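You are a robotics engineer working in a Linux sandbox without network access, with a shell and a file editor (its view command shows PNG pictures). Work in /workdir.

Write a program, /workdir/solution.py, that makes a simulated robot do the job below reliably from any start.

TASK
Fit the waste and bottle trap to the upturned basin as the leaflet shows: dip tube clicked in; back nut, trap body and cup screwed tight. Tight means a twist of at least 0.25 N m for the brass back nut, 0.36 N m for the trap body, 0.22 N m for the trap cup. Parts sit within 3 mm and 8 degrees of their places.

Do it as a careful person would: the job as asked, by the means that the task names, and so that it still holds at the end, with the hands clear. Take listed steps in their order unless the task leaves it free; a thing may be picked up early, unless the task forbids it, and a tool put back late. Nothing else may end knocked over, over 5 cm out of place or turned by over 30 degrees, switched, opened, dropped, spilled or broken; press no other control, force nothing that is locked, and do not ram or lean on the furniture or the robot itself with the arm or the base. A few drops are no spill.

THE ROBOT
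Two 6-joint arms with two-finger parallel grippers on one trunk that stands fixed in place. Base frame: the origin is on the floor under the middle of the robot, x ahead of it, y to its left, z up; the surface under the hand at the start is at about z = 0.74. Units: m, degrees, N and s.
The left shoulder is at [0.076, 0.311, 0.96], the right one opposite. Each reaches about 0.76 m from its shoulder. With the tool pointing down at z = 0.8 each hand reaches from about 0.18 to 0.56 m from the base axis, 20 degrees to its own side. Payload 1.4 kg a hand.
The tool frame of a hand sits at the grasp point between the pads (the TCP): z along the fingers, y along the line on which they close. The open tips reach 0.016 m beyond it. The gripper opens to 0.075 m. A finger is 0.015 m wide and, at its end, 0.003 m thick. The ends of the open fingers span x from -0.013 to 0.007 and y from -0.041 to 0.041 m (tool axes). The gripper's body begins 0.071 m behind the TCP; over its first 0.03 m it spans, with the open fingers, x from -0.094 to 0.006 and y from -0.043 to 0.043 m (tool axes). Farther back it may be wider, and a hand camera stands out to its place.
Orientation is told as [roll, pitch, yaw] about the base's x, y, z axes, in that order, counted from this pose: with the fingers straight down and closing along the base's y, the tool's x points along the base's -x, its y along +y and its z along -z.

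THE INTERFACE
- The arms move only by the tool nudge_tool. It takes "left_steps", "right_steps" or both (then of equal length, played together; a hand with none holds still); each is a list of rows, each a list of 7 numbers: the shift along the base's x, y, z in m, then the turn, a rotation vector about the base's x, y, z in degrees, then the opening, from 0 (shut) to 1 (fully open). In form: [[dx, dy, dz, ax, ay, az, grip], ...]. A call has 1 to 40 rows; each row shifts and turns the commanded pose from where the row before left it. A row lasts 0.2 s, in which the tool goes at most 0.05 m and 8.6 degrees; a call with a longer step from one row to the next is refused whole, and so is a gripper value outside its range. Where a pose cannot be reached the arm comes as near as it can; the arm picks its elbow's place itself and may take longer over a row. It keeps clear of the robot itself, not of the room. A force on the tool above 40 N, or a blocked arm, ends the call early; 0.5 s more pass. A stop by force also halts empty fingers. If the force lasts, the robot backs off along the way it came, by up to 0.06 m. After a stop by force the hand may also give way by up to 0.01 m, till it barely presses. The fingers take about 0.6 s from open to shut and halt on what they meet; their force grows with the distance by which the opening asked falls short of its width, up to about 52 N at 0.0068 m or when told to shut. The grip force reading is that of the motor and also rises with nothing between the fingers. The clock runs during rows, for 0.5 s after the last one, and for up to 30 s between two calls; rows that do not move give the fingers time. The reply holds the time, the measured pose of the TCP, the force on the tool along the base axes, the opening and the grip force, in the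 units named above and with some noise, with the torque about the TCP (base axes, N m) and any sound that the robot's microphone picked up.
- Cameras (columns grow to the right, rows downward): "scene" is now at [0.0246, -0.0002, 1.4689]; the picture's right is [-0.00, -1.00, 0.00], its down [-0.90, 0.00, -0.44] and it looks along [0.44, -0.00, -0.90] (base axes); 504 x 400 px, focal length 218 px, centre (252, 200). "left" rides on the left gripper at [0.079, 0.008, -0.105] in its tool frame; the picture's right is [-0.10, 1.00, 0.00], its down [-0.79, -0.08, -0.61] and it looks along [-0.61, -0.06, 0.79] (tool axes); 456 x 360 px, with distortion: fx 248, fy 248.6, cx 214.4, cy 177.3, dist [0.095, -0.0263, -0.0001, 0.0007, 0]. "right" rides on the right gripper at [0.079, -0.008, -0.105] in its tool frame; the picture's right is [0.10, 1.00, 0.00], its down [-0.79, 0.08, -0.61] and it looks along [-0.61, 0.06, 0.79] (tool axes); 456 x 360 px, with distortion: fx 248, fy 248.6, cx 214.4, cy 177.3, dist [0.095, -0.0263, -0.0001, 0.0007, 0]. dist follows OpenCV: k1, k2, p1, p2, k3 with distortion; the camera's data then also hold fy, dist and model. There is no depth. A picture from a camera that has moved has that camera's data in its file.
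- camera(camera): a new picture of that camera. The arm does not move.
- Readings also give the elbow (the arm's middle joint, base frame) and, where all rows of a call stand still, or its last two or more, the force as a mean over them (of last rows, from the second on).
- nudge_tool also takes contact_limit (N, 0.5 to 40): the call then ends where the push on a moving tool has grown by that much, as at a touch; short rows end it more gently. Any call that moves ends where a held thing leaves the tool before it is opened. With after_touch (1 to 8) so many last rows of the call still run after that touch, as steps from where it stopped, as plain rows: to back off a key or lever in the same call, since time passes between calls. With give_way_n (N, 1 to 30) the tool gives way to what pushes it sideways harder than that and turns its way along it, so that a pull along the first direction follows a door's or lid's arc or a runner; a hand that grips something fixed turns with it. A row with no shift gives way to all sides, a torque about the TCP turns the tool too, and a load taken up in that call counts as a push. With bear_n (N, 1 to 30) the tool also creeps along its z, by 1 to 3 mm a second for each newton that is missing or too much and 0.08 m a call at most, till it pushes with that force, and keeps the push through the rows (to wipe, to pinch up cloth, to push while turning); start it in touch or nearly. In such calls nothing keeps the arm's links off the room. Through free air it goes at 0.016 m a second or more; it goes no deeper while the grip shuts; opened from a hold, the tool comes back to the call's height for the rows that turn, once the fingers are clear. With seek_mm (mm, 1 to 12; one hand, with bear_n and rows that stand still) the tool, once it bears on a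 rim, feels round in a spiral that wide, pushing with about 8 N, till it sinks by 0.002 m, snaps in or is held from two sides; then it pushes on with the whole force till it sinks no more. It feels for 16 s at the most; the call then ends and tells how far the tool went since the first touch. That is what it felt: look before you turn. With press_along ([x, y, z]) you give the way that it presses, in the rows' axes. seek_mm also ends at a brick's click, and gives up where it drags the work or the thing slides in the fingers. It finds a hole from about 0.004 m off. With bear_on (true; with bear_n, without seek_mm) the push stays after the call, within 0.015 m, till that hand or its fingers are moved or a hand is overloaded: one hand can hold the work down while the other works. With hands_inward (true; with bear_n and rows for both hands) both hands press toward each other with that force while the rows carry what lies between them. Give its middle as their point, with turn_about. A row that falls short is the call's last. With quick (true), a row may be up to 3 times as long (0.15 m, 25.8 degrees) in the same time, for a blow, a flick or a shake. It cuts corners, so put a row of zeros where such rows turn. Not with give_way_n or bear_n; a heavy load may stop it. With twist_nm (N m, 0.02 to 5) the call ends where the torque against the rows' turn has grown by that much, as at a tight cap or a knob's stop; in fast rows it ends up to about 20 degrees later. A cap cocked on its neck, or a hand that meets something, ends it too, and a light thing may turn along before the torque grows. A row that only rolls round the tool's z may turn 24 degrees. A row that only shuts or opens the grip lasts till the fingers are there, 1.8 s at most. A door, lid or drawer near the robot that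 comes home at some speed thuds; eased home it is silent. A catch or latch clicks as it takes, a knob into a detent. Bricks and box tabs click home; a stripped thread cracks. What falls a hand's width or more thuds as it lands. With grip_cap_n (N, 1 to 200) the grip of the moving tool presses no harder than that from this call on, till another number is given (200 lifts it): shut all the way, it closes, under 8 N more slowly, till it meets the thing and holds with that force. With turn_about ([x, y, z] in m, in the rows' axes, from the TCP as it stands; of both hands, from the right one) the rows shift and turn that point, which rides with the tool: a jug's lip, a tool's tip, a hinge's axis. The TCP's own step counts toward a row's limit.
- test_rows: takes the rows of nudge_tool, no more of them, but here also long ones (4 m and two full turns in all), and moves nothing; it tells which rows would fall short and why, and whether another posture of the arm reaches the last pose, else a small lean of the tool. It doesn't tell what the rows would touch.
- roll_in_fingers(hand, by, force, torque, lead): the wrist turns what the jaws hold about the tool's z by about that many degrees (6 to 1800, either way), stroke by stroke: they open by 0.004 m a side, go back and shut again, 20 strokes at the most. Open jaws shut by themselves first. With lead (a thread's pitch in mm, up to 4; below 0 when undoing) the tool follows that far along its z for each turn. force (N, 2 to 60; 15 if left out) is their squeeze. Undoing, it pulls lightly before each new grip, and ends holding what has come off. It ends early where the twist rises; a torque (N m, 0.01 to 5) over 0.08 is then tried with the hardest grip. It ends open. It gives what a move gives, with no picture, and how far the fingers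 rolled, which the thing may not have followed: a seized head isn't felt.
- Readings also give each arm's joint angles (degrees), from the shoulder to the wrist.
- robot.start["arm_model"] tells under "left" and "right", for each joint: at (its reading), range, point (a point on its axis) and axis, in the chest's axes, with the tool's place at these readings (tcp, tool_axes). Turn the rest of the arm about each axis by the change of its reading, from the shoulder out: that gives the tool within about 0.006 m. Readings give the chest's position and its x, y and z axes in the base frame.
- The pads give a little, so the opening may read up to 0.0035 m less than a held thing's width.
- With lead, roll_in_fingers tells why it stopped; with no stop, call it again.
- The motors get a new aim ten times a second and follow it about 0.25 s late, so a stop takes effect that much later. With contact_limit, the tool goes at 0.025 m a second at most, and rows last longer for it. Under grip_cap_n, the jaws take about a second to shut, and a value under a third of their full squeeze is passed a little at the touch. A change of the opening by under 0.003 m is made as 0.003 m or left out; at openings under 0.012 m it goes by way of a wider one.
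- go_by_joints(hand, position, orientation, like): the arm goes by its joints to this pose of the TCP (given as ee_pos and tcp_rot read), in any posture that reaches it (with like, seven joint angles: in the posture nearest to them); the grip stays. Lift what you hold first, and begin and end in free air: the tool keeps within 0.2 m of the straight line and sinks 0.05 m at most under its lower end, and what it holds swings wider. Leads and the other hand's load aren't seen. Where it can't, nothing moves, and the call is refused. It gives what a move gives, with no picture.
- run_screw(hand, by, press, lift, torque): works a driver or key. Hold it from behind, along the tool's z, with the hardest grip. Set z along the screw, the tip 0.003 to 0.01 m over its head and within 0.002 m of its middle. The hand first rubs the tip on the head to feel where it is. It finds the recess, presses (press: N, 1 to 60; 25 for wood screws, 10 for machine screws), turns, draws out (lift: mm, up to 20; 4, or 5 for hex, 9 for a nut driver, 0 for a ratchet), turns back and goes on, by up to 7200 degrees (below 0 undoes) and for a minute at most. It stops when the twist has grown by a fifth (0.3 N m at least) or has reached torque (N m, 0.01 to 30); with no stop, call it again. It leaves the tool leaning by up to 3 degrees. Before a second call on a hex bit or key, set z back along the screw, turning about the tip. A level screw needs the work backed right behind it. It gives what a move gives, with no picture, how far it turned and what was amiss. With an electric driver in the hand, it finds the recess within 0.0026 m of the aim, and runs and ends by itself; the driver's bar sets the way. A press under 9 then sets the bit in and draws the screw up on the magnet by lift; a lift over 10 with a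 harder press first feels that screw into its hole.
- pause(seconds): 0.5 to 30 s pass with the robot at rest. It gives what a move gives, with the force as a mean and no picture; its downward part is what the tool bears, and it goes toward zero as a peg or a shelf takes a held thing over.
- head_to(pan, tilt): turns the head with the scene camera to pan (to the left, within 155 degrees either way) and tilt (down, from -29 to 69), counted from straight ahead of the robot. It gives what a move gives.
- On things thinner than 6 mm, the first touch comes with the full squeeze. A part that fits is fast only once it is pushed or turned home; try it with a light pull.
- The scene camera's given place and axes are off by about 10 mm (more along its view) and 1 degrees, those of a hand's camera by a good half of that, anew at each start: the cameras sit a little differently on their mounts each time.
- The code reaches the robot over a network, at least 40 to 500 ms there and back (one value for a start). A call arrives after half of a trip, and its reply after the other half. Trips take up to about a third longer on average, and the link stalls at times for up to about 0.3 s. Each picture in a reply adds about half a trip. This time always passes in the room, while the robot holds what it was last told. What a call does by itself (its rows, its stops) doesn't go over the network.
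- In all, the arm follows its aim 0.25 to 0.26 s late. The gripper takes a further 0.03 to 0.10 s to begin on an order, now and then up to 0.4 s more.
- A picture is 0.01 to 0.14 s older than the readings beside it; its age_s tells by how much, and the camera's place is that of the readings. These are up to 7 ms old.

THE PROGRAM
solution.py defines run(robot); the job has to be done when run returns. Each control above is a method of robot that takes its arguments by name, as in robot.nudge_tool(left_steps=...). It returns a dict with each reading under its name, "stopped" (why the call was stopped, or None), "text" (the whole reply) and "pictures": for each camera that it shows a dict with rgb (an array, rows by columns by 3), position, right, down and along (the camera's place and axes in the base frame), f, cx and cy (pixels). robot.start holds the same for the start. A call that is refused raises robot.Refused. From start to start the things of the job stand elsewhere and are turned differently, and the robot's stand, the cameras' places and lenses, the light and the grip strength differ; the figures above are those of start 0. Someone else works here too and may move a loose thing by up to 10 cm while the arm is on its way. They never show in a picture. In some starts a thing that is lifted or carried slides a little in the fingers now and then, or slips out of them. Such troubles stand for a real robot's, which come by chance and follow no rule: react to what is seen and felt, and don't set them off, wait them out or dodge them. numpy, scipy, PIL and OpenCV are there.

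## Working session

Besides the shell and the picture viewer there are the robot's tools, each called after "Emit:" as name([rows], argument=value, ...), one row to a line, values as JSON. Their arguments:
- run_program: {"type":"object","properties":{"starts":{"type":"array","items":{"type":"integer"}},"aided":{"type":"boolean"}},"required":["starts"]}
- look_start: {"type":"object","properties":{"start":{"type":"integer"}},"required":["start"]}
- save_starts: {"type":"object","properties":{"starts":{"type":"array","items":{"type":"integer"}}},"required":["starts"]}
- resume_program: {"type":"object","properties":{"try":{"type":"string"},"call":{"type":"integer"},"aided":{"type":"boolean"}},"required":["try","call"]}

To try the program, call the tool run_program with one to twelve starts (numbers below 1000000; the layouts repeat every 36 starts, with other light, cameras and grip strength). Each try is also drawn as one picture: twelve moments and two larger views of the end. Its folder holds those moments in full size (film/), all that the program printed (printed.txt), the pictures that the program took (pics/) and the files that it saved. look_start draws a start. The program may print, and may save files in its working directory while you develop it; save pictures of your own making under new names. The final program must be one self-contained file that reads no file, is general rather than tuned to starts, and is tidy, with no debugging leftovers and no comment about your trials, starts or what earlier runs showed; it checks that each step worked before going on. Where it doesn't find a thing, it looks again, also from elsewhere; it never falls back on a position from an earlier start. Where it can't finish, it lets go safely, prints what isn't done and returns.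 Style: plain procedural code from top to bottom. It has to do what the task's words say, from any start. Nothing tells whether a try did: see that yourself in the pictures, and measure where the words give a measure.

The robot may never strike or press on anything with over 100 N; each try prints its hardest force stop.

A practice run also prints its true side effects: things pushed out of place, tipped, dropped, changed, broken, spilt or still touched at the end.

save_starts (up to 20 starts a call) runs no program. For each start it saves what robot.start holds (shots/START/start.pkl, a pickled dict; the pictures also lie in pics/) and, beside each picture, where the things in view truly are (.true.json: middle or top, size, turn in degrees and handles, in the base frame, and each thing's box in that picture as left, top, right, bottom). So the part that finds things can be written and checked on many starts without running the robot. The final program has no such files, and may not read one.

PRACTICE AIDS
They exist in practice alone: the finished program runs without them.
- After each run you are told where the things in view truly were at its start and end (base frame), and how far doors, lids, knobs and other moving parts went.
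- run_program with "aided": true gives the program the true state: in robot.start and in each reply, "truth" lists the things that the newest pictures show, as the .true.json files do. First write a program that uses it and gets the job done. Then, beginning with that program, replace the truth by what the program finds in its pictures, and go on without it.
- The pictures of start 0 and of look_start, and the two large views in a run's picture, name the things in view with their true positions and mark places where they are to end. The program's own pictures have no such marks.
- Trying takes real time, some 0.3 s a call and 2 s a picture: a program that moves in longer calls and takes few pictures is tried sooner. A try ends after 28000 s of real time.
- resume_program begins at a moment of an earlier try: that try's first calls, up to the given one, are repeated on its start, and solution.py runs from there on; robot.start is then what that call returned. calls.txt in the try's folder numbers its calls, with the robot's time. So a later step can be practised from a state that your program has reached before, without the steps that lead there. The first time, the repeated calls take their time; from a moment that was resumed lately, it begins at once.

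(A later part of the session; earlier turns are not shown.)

View /workdir/dev/m0.png

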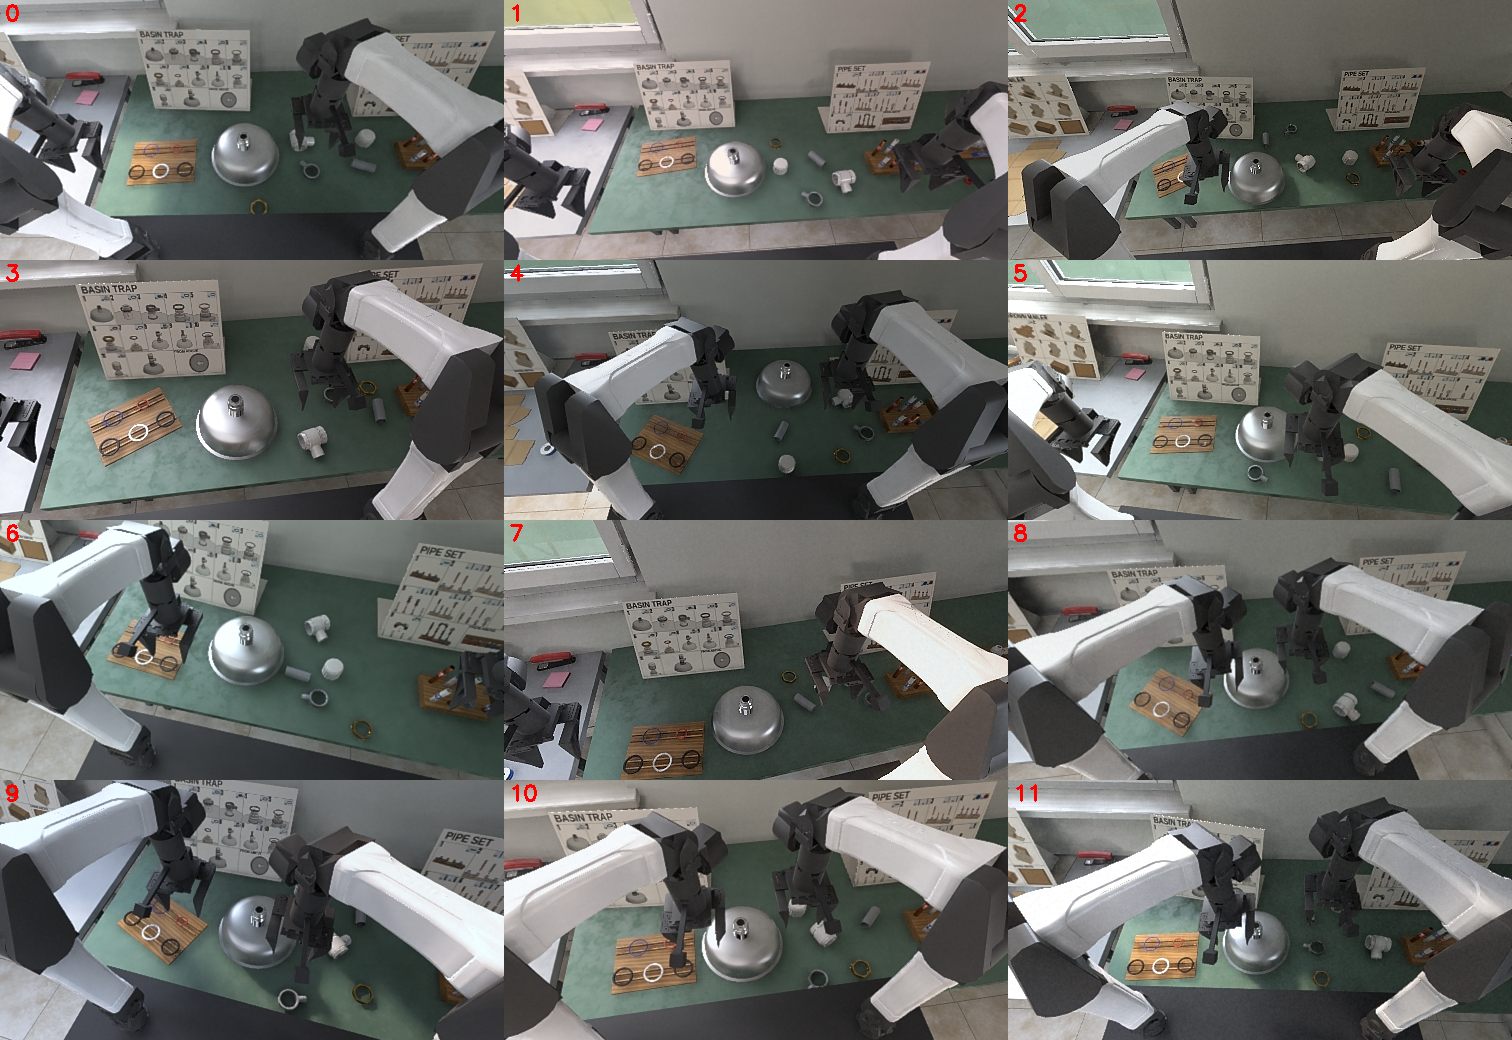

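View /workdir/dev/z.png

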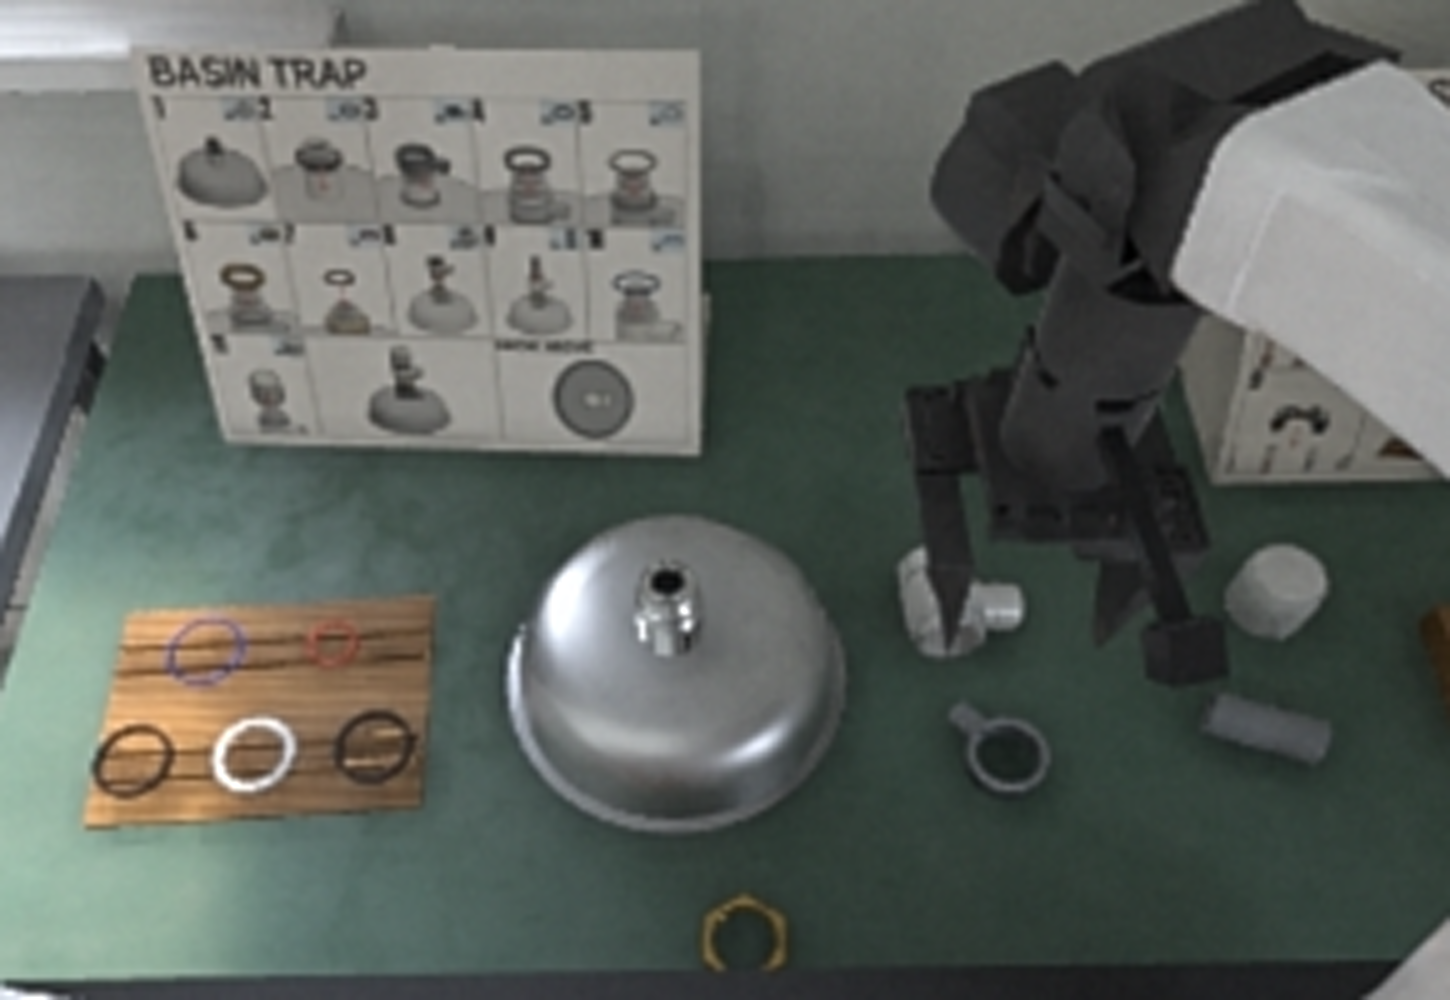

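```bash
cd /workdir; cat > solution.py <<'E'
import numpy as np, os, sys, cv2, time
from scipy.spatial.transform import Rotation as Rot
R0=np.diag([-1.,1,-1])
def rot(rpy): return Rot.from_euler('xyz',rpy,degrees=True).as_matrix()@R0
def run(robot):
    print(os.getcwd(), os.listdir('.'), os.path.exists('/workdir/dev'), sys.version, os.cpu_count())
    print([a for a in dir(robot) if not a.startswith('_')])
    st=robot.start
    cmd={h:[np.array(st[h+'_ee_pos']),rot(st[h+'_tcp_rot'])] for h in('left','right')}
    def go(h,p,rpy,g=1):
        p=np.array(p,float);R=rot(rpy)
        d=p-cmd[h][0]; rv=Rot.from_matrix(R@cmd[h][1].T).as_rotvec(degrees=True)
        n=int(max(1,np.ceil(np.linalg.norm(d)/0.03),np.ceil(np.linalg.norm(rv)/7)))
        rows=[[*(d/n),*(rv/n),g]]*n
        r=robot.nudge_tool(**{h+'_steps':rows})
        cmd[h]=[p,R]
        print('go',h,p,rpy,'->',r[h+'_ee_pos'],r[h+'_tcp_rot'],r['stopped'],list(r['pictures']),r['t'])
        return r
    r=go('left',[0.45,0.33,1.0],[0,-30,0],1)
    print(r['text']); print(r.keys())
    r=robot.camera(camera='left'); print(r['text'],r.keys())
    for y in (0.33,0.24,0.15):
        go('left',[0.56,y,1.0],[0,-60,0],1)
        robot.camera(camera='left')
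    for y in (0.15,0.24,0.33):
        go('left',[0.56,y,0.92],[0,-60,0],1)
        robot.camera(camera='left')
    r=robot.test_rows(left_steps=[[0.3,0,0,0,0,0,1]]); print(r)
    r=robot.head_to(pan=10,tilt=50); print(r['text'],list(r['pictures']))
E
```

```text
(no output)
```

Emit:
run_program(starts=[0])

```text
start 0: the program ran to its end; ended at 12 s after 16 calls; force stops 0; side effects: none; picture: runs/004_start0/film.png
truly, at the start (base frame, m): upturned steel basin middle [0.422, 0.043, 0.806], turned -89.0 degrees; thick rubber washer middle [0.347, 0.449, 0.757], turned -87.0 degrees; grey overflow collar middle [0.349, -0.194, 0.75], turned 37.0 degrees; thick rubber washer middle [0.356, 0.269, 0.757], turned -87.0 degrees; white plastic washer middle [0.351, 0.359, 0.755], turned -87.0 degrees; small red washer middle [0.446, 0.313, 0.755], turned -87.0 degrees; blue sealing ring middle [0.441, 0.413, 0.756], turned -87.0 degrees; brass back nut middle [0.208, -0.005, 0.745], turned -32.0 degrees; trap body middle [0.466, -0.178, 0.766], turned -84.0 degrees; grey dip tube middle [0.359, -0.393, 0.756], turned -20.0 degrees; trap cup middle [0.473, -0.427, 0.764], turned -47.0 degrees; washer board middle [0.397, 0.361, 0.747], turned -87.0 degrees
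truly, at the end (base frame, m): upturned steel basin middle [0.422, 0.043, 0.806], turned -89.0 degrees; thick rubber washer middle [0.347, 0.449, 0.757], turned -87.0 degrees; grey overflow collar middle [0.349, -0.194, 0.75], turned 37.0 degrees; thick rubber washer middle [0.356, 0.269, 0.757], turned -87.0 degrees; white plastic washer middle [0.351, 0.359, 0.755], turned -87.0 degrees; small red washer middle [0.446, 0.313, 0.755], turned -87.0 degrees; blue sealing ring middle [0.441, 0.413, 0.756], turned -87.0 degrees; brass back nut middle [0.208, -0.005, 0.745], turned -32.0 degrees; trap body middle [0.466, -0.178, 0.766], turned -84.0 degrees; grey dip tube middle [0.359, -0.393, 0.756], turned -20.0 degrees; trap cup middle [0.473, -0.427, 0.764], turned -47.0 degrees; trap leaflet middle [0.744, 0.229, 0.873], turned -93.0 degrees; washer board middle [0.397, 0.361, 0.747], turned -87.0 degrees
grip_width: 0.075
right_grip_force: 0.0
right_joint angles: [28.1, 11.0, 0.0, 83.1, 85.8, 89.2, 27.1]
right_elbow: [0.1219, -0.2671, 1.2192]
left joints allow a turn about the tool's z of: [110.0, -120.0]
chest position: [-0.0001, 0.0001, 0.9599]
chest axes: [[1.0, 0.0, 0.0], [0.0, 1.0, 0.0], [0.0, 0.0, 1.0]]
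head pan, tilt: [-0.2, 63.6]
dict_keys(['stopped', 'text', 't', 'left_ee_pos', 'left_tcp_rot', 'left_contact_force', 'left_wrist_torque', 'left_grip_width', 'left_grip_force', 'left_joint angles', 'left_elbow', 'right_ee_pos', 'right_tcp_rot', 'right_contact_force', 'right_wrist_torque', 'right_grip_width', 'right_grip_force', 'right_joint angles', 'right_elbow', "left joints allow a turn about the tool's z of", 'chest position', 'chest axes', 'head pan, tilt', 'pictures'])
taken dict_keys(['stopped', 'text', 'taken', 'pictures'])
go left [0.56 0.33 1.  ] [0, -60, 0] -> [0.5534, 0.335, 1.0034] [1.6, -58.3, -0.9] None [] 3.9
go left [0.56 0.24 1.  ] [0, -60, 0] -> [0.5565, 0.239, 1.007] [-0.1, -60.2, -1.7] None [] 5.4
go left [0.56 0.15 1.  ] [0, -60, 0] -> [0.5569, 0.1482, 1.007] [-0.9, -60.9, -1.3] None [] 6.7
go left [0.56 0.15 0.92] [0, -60, 0] -> [0.5528, 0.1512, 0.9235] [1.1, -58.4, -2.0] None [] 8.0
go left [0.56 0.24 0.92] [0, -60, 0] -> [0.5576, 0.2424, 0.9067] [0.1, -57.8, 1.7] None [] 9.3
go left [0.56 0.33 0.92] [0, -60, 0] -> [0.5579, 0.3315, 0.9073] [-0.8, -58.0, 2.2] None [] 10.8
{'stopped': None, 'text': 'left hand would fall short: row 1 (row 1: the arm is stretched; short by 0.093 m and 0.0 degrees; no clear posture reaches the last pose from here)', 'left hand would fall short': 'row 1 (row 1: the arm is stretched; short by 0.093 m and 0.0 degrees; no clear posture reaches the last pose from here)', 'pictures': {}}
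t: 12.3
left_ee_pos: [0.5582, 0.3299, 0.9073]
left_tcp_rot: [-1.0, -58.1, 1.6]
left_contact_force: [4.5, 0.0, -0.9]
left_wrist_torque: [-0.05, 0.07, 0.05]
left_grip_width: 0.075
left_grip_force: 0.2
left_joint angles: [-4.4, 19.3, 0.0, 117.5, -14.8, 86.7, -1.5]
left_elbow: [0.167, 0.3082, 1.209]
right_ee_pos: [0.2966, -0.1486, 1.0212]
right_tcp_rot: [0.7, 0.3, 0.9]
right_contact_force: [-0.1, -0.4, -0.2]
right_wrist_torque: [0.02, 0.0, -0.04]
right_grip_width: 0.075
right_grip_force: 0.0
right_joint angles: [28.1, 11.0, 0.0, 83.1, 85.8, 89.2, 27.1]
right_elbow: [0.1219, -0.2671, 1.2192]
chest position: [-0.0001, 0.0001, 0.9599]
chest axes: [[1.0, 0.0, 0.0], [0.0, 1.0, 0.0], [0.0, 0.0, 1.0]]
head pan, tilt: [10.0, 49.9] []
```

```bash
cd /workdir; ls -R runs/004_start0; head -c 1500 runs/004_start0/printed.txt; cat runs/004_start0/calls.txt
```

```text
runs/004_start0:
calls.txt
film
film.png
pics
printed.txt
solution.py

runs/004_start0/film:
00_0s.png
01_0s.png
02_5s.png
03_5s.png
04_5s.png
05_5s.png
06_11s.png
07_11s.png
08_11s.png
09_11s.png
10_12s.png
11_12s.png

runs/004_start0/pics:
000_left.json
000_left.png
000_right.json
000_right.png
000_scene.json
000_scene.png
002_left.json
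002_left.png
004_left.json
004_left.png
007_left.json
007_left.png
009_left.json
009_left.png
011_left.json
011_left.png
013_left.json
013_left.png
016_left.json
016_left.png
/workdir/runs/004_start0 ['.link', 'solution.py', 'printed.txt', 'pics'] True 3.13.15 (main, Aug  5 2026, 12:25:43) [GCC 15.3.0] 2
['Refused', 'start']
go left [0.45 0.33 1.  ] [0, -30, 0] -> [0.4385, 0.3287, 0.9977] [-0.4, -28.4, -1.1] None [] 2.2
t: 2.2
left_ee_pos: [0.4385, 0.3287, 0.9977]
left_tcp_rot: [-0.4, -28.4, -1.1]
left_contact_force: [-5.5, -0.8, -2.2]
left_wrist_torque: [0.03, 0.07, -0.08]
left_grip_width: 0.075
left_grip_force: 0.0
left_joint angles: [-5.2, 7.0, 0.0, 94.9, 49.8, 86.6, -5.5]
left_elbow: [0.112, 0.305, 1.2219]
right_ee_pos: [0.2966, -0.1486, 1.0212]
right_tcp_rot: [0.7, 0.3, 0.9]
right_contact_force: [-0.9, 0.9, -0.2]
right_wrist_torque: [0.0, 0.01, -0.01]
right_grip_width: 0.075
right_grip_force: 0.0
right_joint angles: [28.1, 11.0, 0.0, 83.1, 85.8, 89.2, 27.1]
right_elbow: [0.1219, -0.2671, 1.2192]
left joints allow a turn about the tool's z of: [110.0, -120.0]
chest position: [-0.0001, 0.0001, 0.9599]
chest axes: [[1.0, 0.0, 0.0], [0.0, 1.0, 0.0], [0.0, 0.0, 1.0]]
head pan, tilt: [-0.2, 63.6]
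dict_keys(['stopped', 'text', 't', 'left_ee_pos', 'left_tcp_rot', 'left_contact_force', 'left_wrist_torque', 'left_grip_width', 'left_grip_force', 'left_joint angles', 'left_elbow', 'right_ee_pos', 'right_tcp_rot', 'right_contact_force', 'right_wrist_torque', 'right_grip_width', 'right_grip_force', 'right_joint angles', 'right_elbow', "left joints allow a turn about the tool's z of", 'chest position', 'chest axes', 'head pan, tilt', 'pictures'])
taken dict1 2.2 s nudge_tool
2 2.2 s camera
3 3.9 s nudge_tool
4 4.0 s camera
5 5.4 s nudge_tool
6 5.5 s camera
7 6.7 s nudge_tool
8 6.8 s camera
9 8.0 s nudge_tool
10 8.1 s camera
11 9.3 s nudge_tool
12 9.4 s camera
13 10.8 s nudge_tool
14 10.9 s camera
15 11.1 s test_rows
16 12.3 s head_to
```

```bash
cd /workdir; cat > dev/cat.py <<'E'
import sys,cv2,numpy as np
# usage: cat.py out cols scale [rot180] files...
out,cols,sc=sys.argv[1],int(sys.argv[2]),float(sys.argv[3]); fs=sys.argv[4:]
rot=False
if fs[0]=='r': rot=True; fs=fs[1:]
ims=[]
for f in fs:
    im=cv2.imread(f)
    if rot: im=im[::-1,::-1]
    im=cv2.resize(im,None,fx=sc,fy=sc,interpolation=cv2.INTER_CUBIC if sc>1 else cv2.INTER_AREA)
    cv2.putText(im,f.split('/')[-1][:-4],(5,16),0,0.5,(0,0,255),1)
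    ims.append(im)
H=max(i.shape[0] for i in ims);W=max(i.shape[1] for i in ims)
ims=[cv2.copyMakeBorder(i,0,H-i.shape[0],0,W-i.shape[1],0) for i in ims]
while len(ims)%cols: ims.append(ims[0]*0)
cv2.imwrite(out,np.vstack([np.hstack(ims[i:i+cols]) for i in range(0,len(ims),cols)]))
E
python3 dev/cat.py dev/z.png 3 1.2 r runs/004_start0/pics/0{04,07,09,11,13,16}_left.png
```

```text
(no output)
```

View /workdir/dev/z.png

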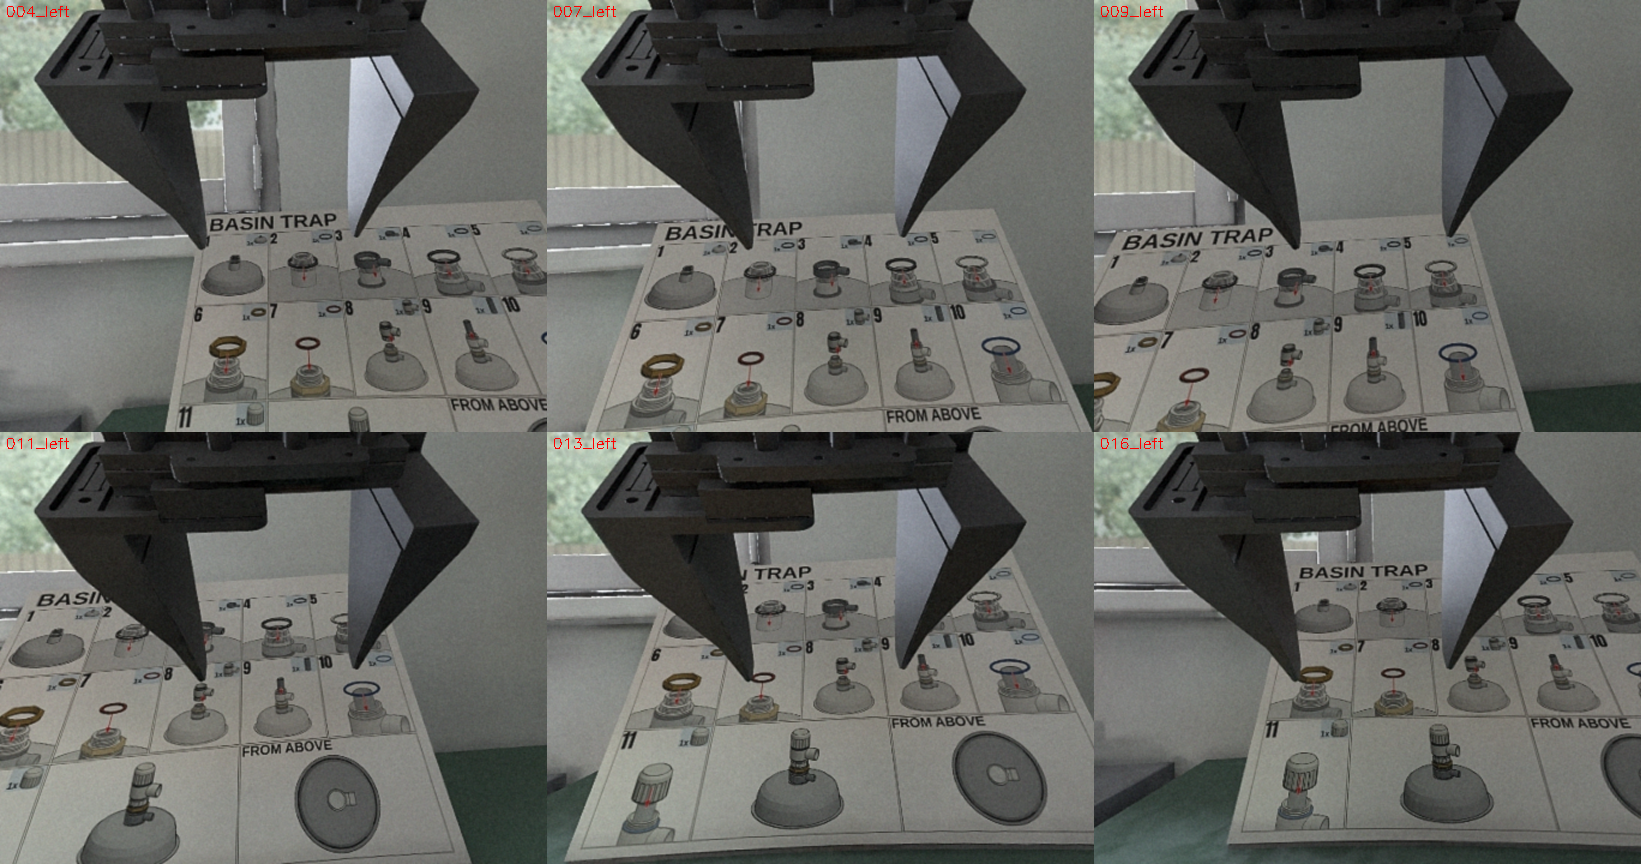

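View /workdir/runs/004_start0/film.png

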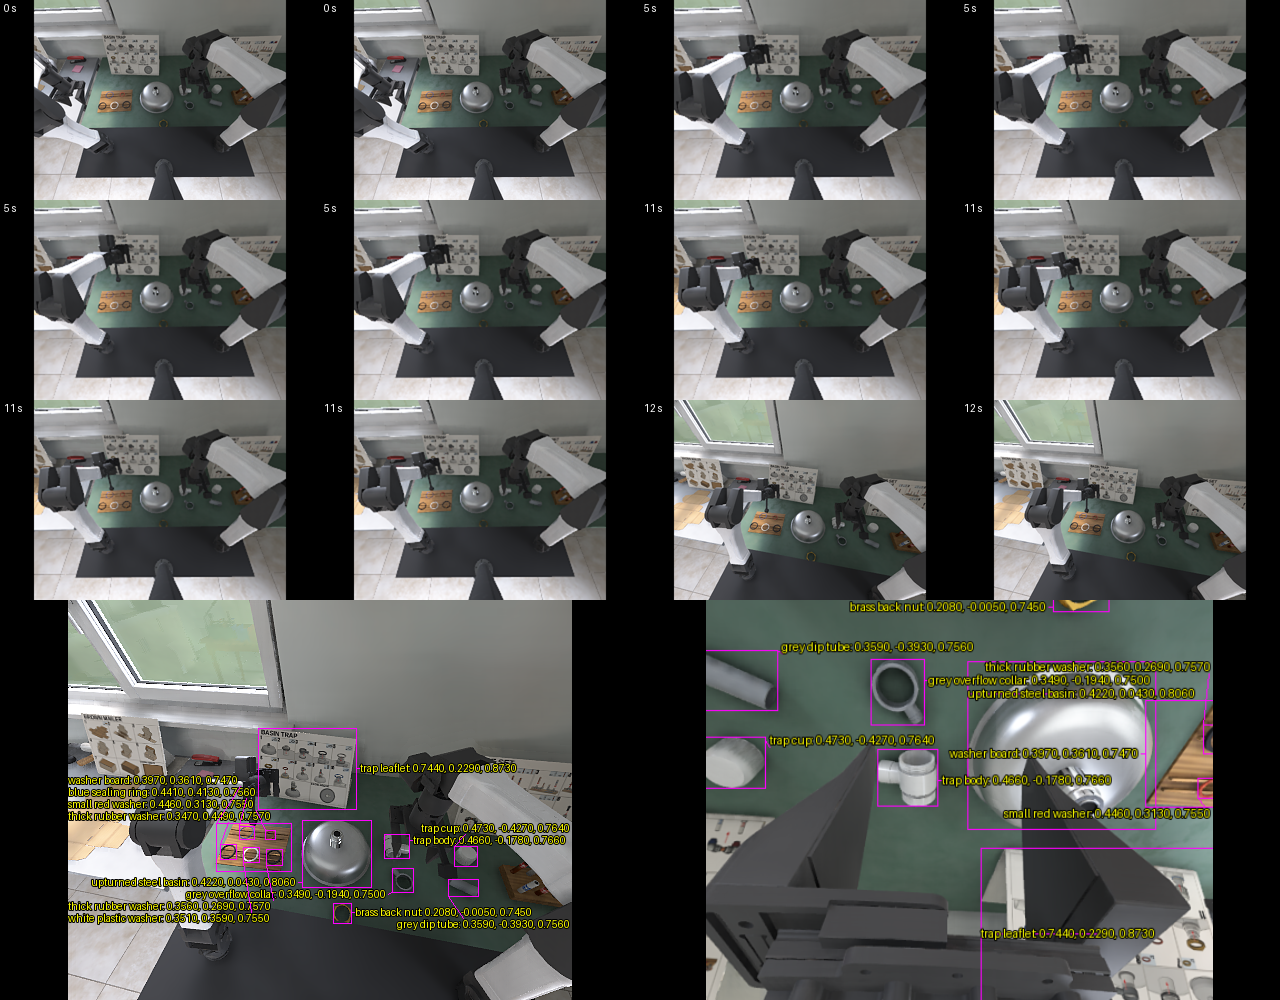

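```bash
cd /workdir; cat > dev/lib0.py <<'E'
import numpy as np, os, sys, cv2, time, pickle
from scipy.spatial.transform import Rotation as Rot
np.set_printoptions(precision=4,suppress=True,linewidth=160)
R0=np.diag([-1.,1,-1])
def rot(rpy): return Rot.from_euler('xyz',rpy,degrees=True).as_matrix()@R0
class B:
    def __init__(s,robot):
        s.robot=robot; st=robot.start; s.r=st; s.n=0
        s.cmd={h:[np.array(st[h+'_ee_pos']),rot(st[h+'_tcp_rot'])] for h in('left','right')}
        s.g={'left':1,'right':1}; s.log=[]
    def go(s,h,p,rpy,g=None,step=0.035,quiet=False,**kw):
        if g is None: g=s.g[h]
        s.g[h]=g
        p=np.array(p,float);R=rot(rpy) if np.ndim(rpy)==1 else rpy
        d=p-s.cmd[h][0]; rv=Rot.from_matrix(R@s.cmd[h][1].T).as_rotvec(degrees=True)
        n=int(max(1,np.ceil(np.linalg.norm(d)/step),np.ceil(np.linalg.norm(rv)/8)))
        rows=[[*map(float,d/n),*map(float,rv/n),g]]*n
        r=s.robot.nudge_tool(**{h+'_steps':rows},**kw)
        s.cmd[h]=[p,R]; s.r=r
        if not quiet: print('go',h,p,rpy if np.ndim(rpy)==1 else '','->',r[h+'_ee_pos'],r[h+'_tcp_rot'],r[h+'_contact_force'],r[h+'_grip_width'],r['stopped'],r['t'])
        return r
    def pic(s,c,name):
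        r=s.robot.camera(camera=c); p=r['pictures'][c]
        cv2.imwrite(f'x_{name}.png',p['rgb'][:,:,::-1])
        s.log.append(dict(name=name,cam=c,pic=p,read={k:v for k,v in s.r.items() if k not in('pictures','text')},truth=r.get('truth')))
        pickle.dump(s.log,open('log.pkl','wb'))
        return r
def tr(r,name):
    return [t for t in r['truth'] if name in t['name']]
E
cat > solution.py <<'E'
import sys; sys.path.insert(0,'/workdir/dev')
from lib0 import *
def run(robot):
    b=B(robot)
    print(robot.start['truth'])
    b.go('left',[0.45,0.33,1.0],[0,-30,0],1)
    for i,(y,z) in enumerate([(0.31,1.02),(0.22,1.02),(0.14,1.02),(0.14,0.95),(0.22,0.95),(0.31,0.95),(0.31,0.88),(0.2,0.88)]):
        b.go('left',[0.68-(1.02-z)*0.25,y,z],[0,-70,0],1)
        b.pic('left',f'leaf{i}')
    b.go('left',[0.5,0.33,0.95],[0,-30,0],1)
    b.go('left',[0.40,0.36,0.86],[0,0,0],1); b.pic('left','board0')
    b.go('left',[0.46,0.36,0.82],[0,0,0],1); b.pic('left','board1')
    b.go('left',[0.38,0.36,0.79],[0,0,0],1); b.pic('left','board2')
    b.go('left',[0.46,0.32,0.79],[0,0,0],1); b.pic('left','board3')
    b.go('left',[0.38,0.36,0.95],[0,0,0],1)
    b.go('left',[0.425,0.043,0.95],[0,0,-30],1); b.pic('left','waste0')
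    b.go('left',[0.425,0.043,0.90],[0,0,-30],1); b.pic('left','waste1')
    b.go('left',[0.425,0.043,0.90],[0,-35,-30],1); b.pic('left','waste2')
    b.go('left',[0.445,0.033,0.90],[0,25,-30],1); b.pic('left','waste3')
    b.go('left',[0.3,0.36,1.0],[0,0,0],1)
    b.go('right',[0.466,-0.178,0.84],[0,0,0],1); b.pic('right','body0')
    b.go('right',[0.466,-0.178,0.82],[0,-30,0],1); b.pic('right','body1')
    b.go('right',[0.349,-0.194,0.82],[0,0,0],1); b.pic('right','collar0')
    b.go('right',[0.349,-0.194,0.785],[0,0,0],1); b.pic('right','collar1')
    b.go('right',[0.359,-0.393,0.85],[0,0,0],1)
    b.go('right',[0.359,-0.393,0.80],[0,0,0],1); b.pic('right','tube0')
    b.go('right',[0.359,-0.393,0.80],[0,0,70],1); b.pic('right','tube1')
    b.go('right',[0.473,-0.427,0.83],[0,0,0],1); b.pic('right','cup0')
    b.go('right',[0.3,-0.2,0.9],[0,0,30],1)
    b.go('right',[0.208,-0.005,0.85],[0,0,50],1)
    b.go('right',[0.208,-0.005,0.785],[0,0,50],1); b.pic('right','nut0')
E
```

```text
(no output)
```

Emit:
run_program(starts=[0], aided=true)

```text
start 0: the program ran to its end; ended at 53 s after 55 calls; force stops 0; side effects: none; picture: runs/005_start0/film.png
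truly, at the start (base frame, m): upturned steel basin middle [0.422, 0.043, 0.806], turned -89.0 degrees; thick rubber washer middle [0.347, 0.449, 0.757], turned -87.0 degrees; grey overflow collar middle [0.349, -0.194, 0.75], turned 37.0 degrees; thick rubber washer middle [0.356, 0.269, 0.757], turned -87.0 degrees; white plastic washer middle [0.351, 0.359, 0.755], turned -87.0 degrees; small red washer middle [0.446, 0.313, 0.755], turned -87.0 degrees; blue sealing ring middle [0.441, 0.413, 0.756], turned -87.0 degrees; brass back nut middle [0.208, -0.005, 0.745], turned -32.0 degrees; trap body middle [0.466, -0.178, 0.766], turned -84.0 degrees; grey dip tube middle [0.359, -0.393, 0.756], turned -20.0 degrees; trap cup middle [0.473, -0.427, 0.764], turned -47.0 degrees; washer board middle [0.397, 0.361, 0.747], turned -87.0 degrees
truly, at the end (base frame, m): upturned steel basin middle [0.422, 0.043, 0.806], turned -89.0 degrees; thick rubber washer middle [0.347, 0.449, 0.757], turned -87.0 degrees; grey overflow collar middle [0.349, -0.194, 0.75], turned 37.0 degrees; thick rubber washer middle [0.356, 0.269, 0.757], turned -87.0 degrees; white plastic washer middle [0.351, 0.359, 0.755], turned -87.0 degrees; small red washer middle [0.446, 0.313, 0.755], turned -87.0 degrees; blue sealing ring middle [0.441, 0.413, 0.756], turned -87.0 degrees; brass back nut middle [0.208, -0.005, 0.745], turned -32.0 degrees; trap body middle [0.467, -0.181, 0.766], turned -84.0 degrees; trap cup middle [0.473, -0.427, 0.764], turned -47.0 degrees; washer board middle [0.397, 0.361, 0.747], turned -87.0 degrees
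.86] [0, 0, 0] -> [0.4088, 0.3584, 0.8676] [-0.5, -2.5, 0.6] [0.3, -0.4, 1.4] 0.075 None 16.7
go left [0.46 0.36 0.82] [0, 0, 0] -> [0.4611, 0.3622, 0.8247] [-0.4, -1.4, -0.2] [-8.0, 0.0, -0.3] 0.075 None 18.0
go left [0.38 0.36 0.79] [0, 0, 0] -> [0.3712, 0.3537, 0.7864] [-1.0, 3.2, 0.4] [5.4, 0.1, -2.7] 0.075 None 19.3
go left [0.46 0.32 0.79] [0, 0, 0] -> [0.4648, 0.3237, 0.7956] [-0.3, -2.4, -0.8] [-6.2, 0.2, 1.0] 0.075 None 20.6
go left [0.38 0.36 0.95] [0, 0, 0] -> [0.3826, 0.3577, 0.9407] [-0.5, 0.9, 0.8] [-1.2, -1.1, -2.7] 0.075 None 22.5
go left [0.425 0.043 0.95 ] [0, 0, -30] -> [0.4314, 0.0765, 0.9537] [-1.0, -5.0, -26.6] [-8.5, 5.6, -4.6] 0.075 None 24.9
go left [0.425 0.043 0.9  ] [0, 0, -30] -> [0.4117, 0.0883, 0.8968] [-0.5, 2.4, -26.4] [5.6, -3.0, 1.4] 0.075 None 26.1
go left [0.425 0.043 0.9  ] [0, -35, -30] -> [0.4136, 0.0888, 0.8911] [-2.3, -32.2, -25.6] [4.8, -3.7, 0.4] 0.075 None 27.9
go left [0.445 0.033 0.9  ] [0, 25, -30] -> [0.4448, 0.0715, 0.8971] [-0.7, -0.7, -26.3] [-10.5, 7.1, -3.7] 0.075 None 29.8
go left [0.3  0.36 1.  ] [0, 0, 0] -> [0.2885, 0.4132, 0.9978] [-0.6, -20.3, 6.0] [2.8, 2.3, 0.9] 0.075 None 32.7
go right [ 0.466 -0.178  0.84 ] [0, 0, 0] -> [0.4597, -0.1766, 0.8444] [0.2, 0.7, -0.6] [-7.5, -1.0, -0.4] 0.075 None 35.0
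go right [ 0.466 -0.178  0.82 ] [0, -30, 0] -> [0.4611, -0.1793, 0.8093] [0.0, -27.2, 0.2] [6.7, 1.2, -2.1] 0.075 None 36.8
go right [ 0.349 -0.194  0.82 ] [0, 0, 0] -> [0.3488, -0.1966, 0.8123] [-1.1, -0.5, 1.2] [-3.4, -0.6, -1.8] 0.075 None 38.3
go right [ 0.349 -0.194  0.785] [0, 0, 0] -> [0.3516, -0.1937, 0.795] [-0.6, -0.2, 1.2] [1.0, 1.4, 1.8] 0.075 None 39.2
go right [ 0.359 -0.393  0.85 ] [0, 0, 0] -> [0.3561, -0.3943, 0.8383] [-0.6, 1.0, -1.9] [0.8, -0.9, -2.9] 0.075 None 41.1
go right [ 0.359 -0.393  0.8  ] [0, 0, 0] -> [0.3562, -0.3953, 0.8061] [-0.5, 0.7, -0.7] [0.8, -0.4, 1.4] 0.075 None 42.1
go right [ 0.359 -0.393  0.8  ] [0, 0, 70] -> [0.3549, -0.3957, 0.7954] [1.5, 0.9, 67.2] [5.7, -2.0, -1.7] 0.075 None 44.6
go right [ 0.473 -0.427  0.83 ] [0, 0, 0] -> [0.4786, -0.4296, 0.8362] [-1.3, -2.1, 2.9] [-8.1, 2.9, 0.0] 0.075 None 47.2
go right [ 0.3 -0.2  0.9] [0, 0, 30] -> [0.3093, -0.1998, 0.8965] [0.0, -0.5, 31.2] [4.2, 2.3, -0.8] 0.075 None 49.7
go right [ 0.208 -0.005  0.85 ] [0, 0, 50] -> [0.2064, -0.0113, 0.8537] [0.4, 0.4, 50.9] [-3.5, -4.8, 0.1] 0.075 None 51.7
go right [ 0.208 -0.005  0.785] [0, 0, 50] -> [0.209, -0.0035, 0.8325] [0.6, -0.2, 50.6] [-0.8, 0.1, 1.7] 0.075 None 52.5
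```

```bash
cd /workdir; R=runs/005_start0; head -c 600 $R/printed.txt; echo; python3 dev/cat.py dev/z.png 3 1.3 r $R/x_leaf{0,1,2,3,4,5}.png;  python3 dev/cat.py dev/z2.png 3 1.3 r $R/x_{board0,board2,board3,waste0,waste1,waste2}.png; python3 dev/cat.py dev/z3.png 3 1.3 r $R/x_{body0,body1,collar1,tube1,cup0,nut0}.png
```

```text
[{'name': 'upturned steel basin', 'centre': [0.422, 0.043, 0.806], 'size': [0.264, 0.264, 0.132], 'yaw': -89.0, 'tilt': 0, 'foot_top_z': [0.74, 0.872]}, {'name': 'thick rubber washer', 'centre': [0.347, 0.449, 0.757], 'size': [0.059, 0.059, 0.006], 'yaw': -87.0, 'tilt': 0, 'foot_top_z': [0.754, 0.76]}, {'name': 'grey overflow collar', 'centre': [0.349, -0.194, 0.75], 'size': [0.081, 0.058, 0.02], 'yaw': 37.0, 'tilt': 0, 'foot_top_z': [0.74, 0.76]}, {'name': 'thick rubber washer', 'centre': [0.356, 0.269, 0.757], 'size': [0.059, 0.059, 0.006], 'yaw': -87.0, 'tilt': 0, 'foot_top_z': [0.754, 0.76
```

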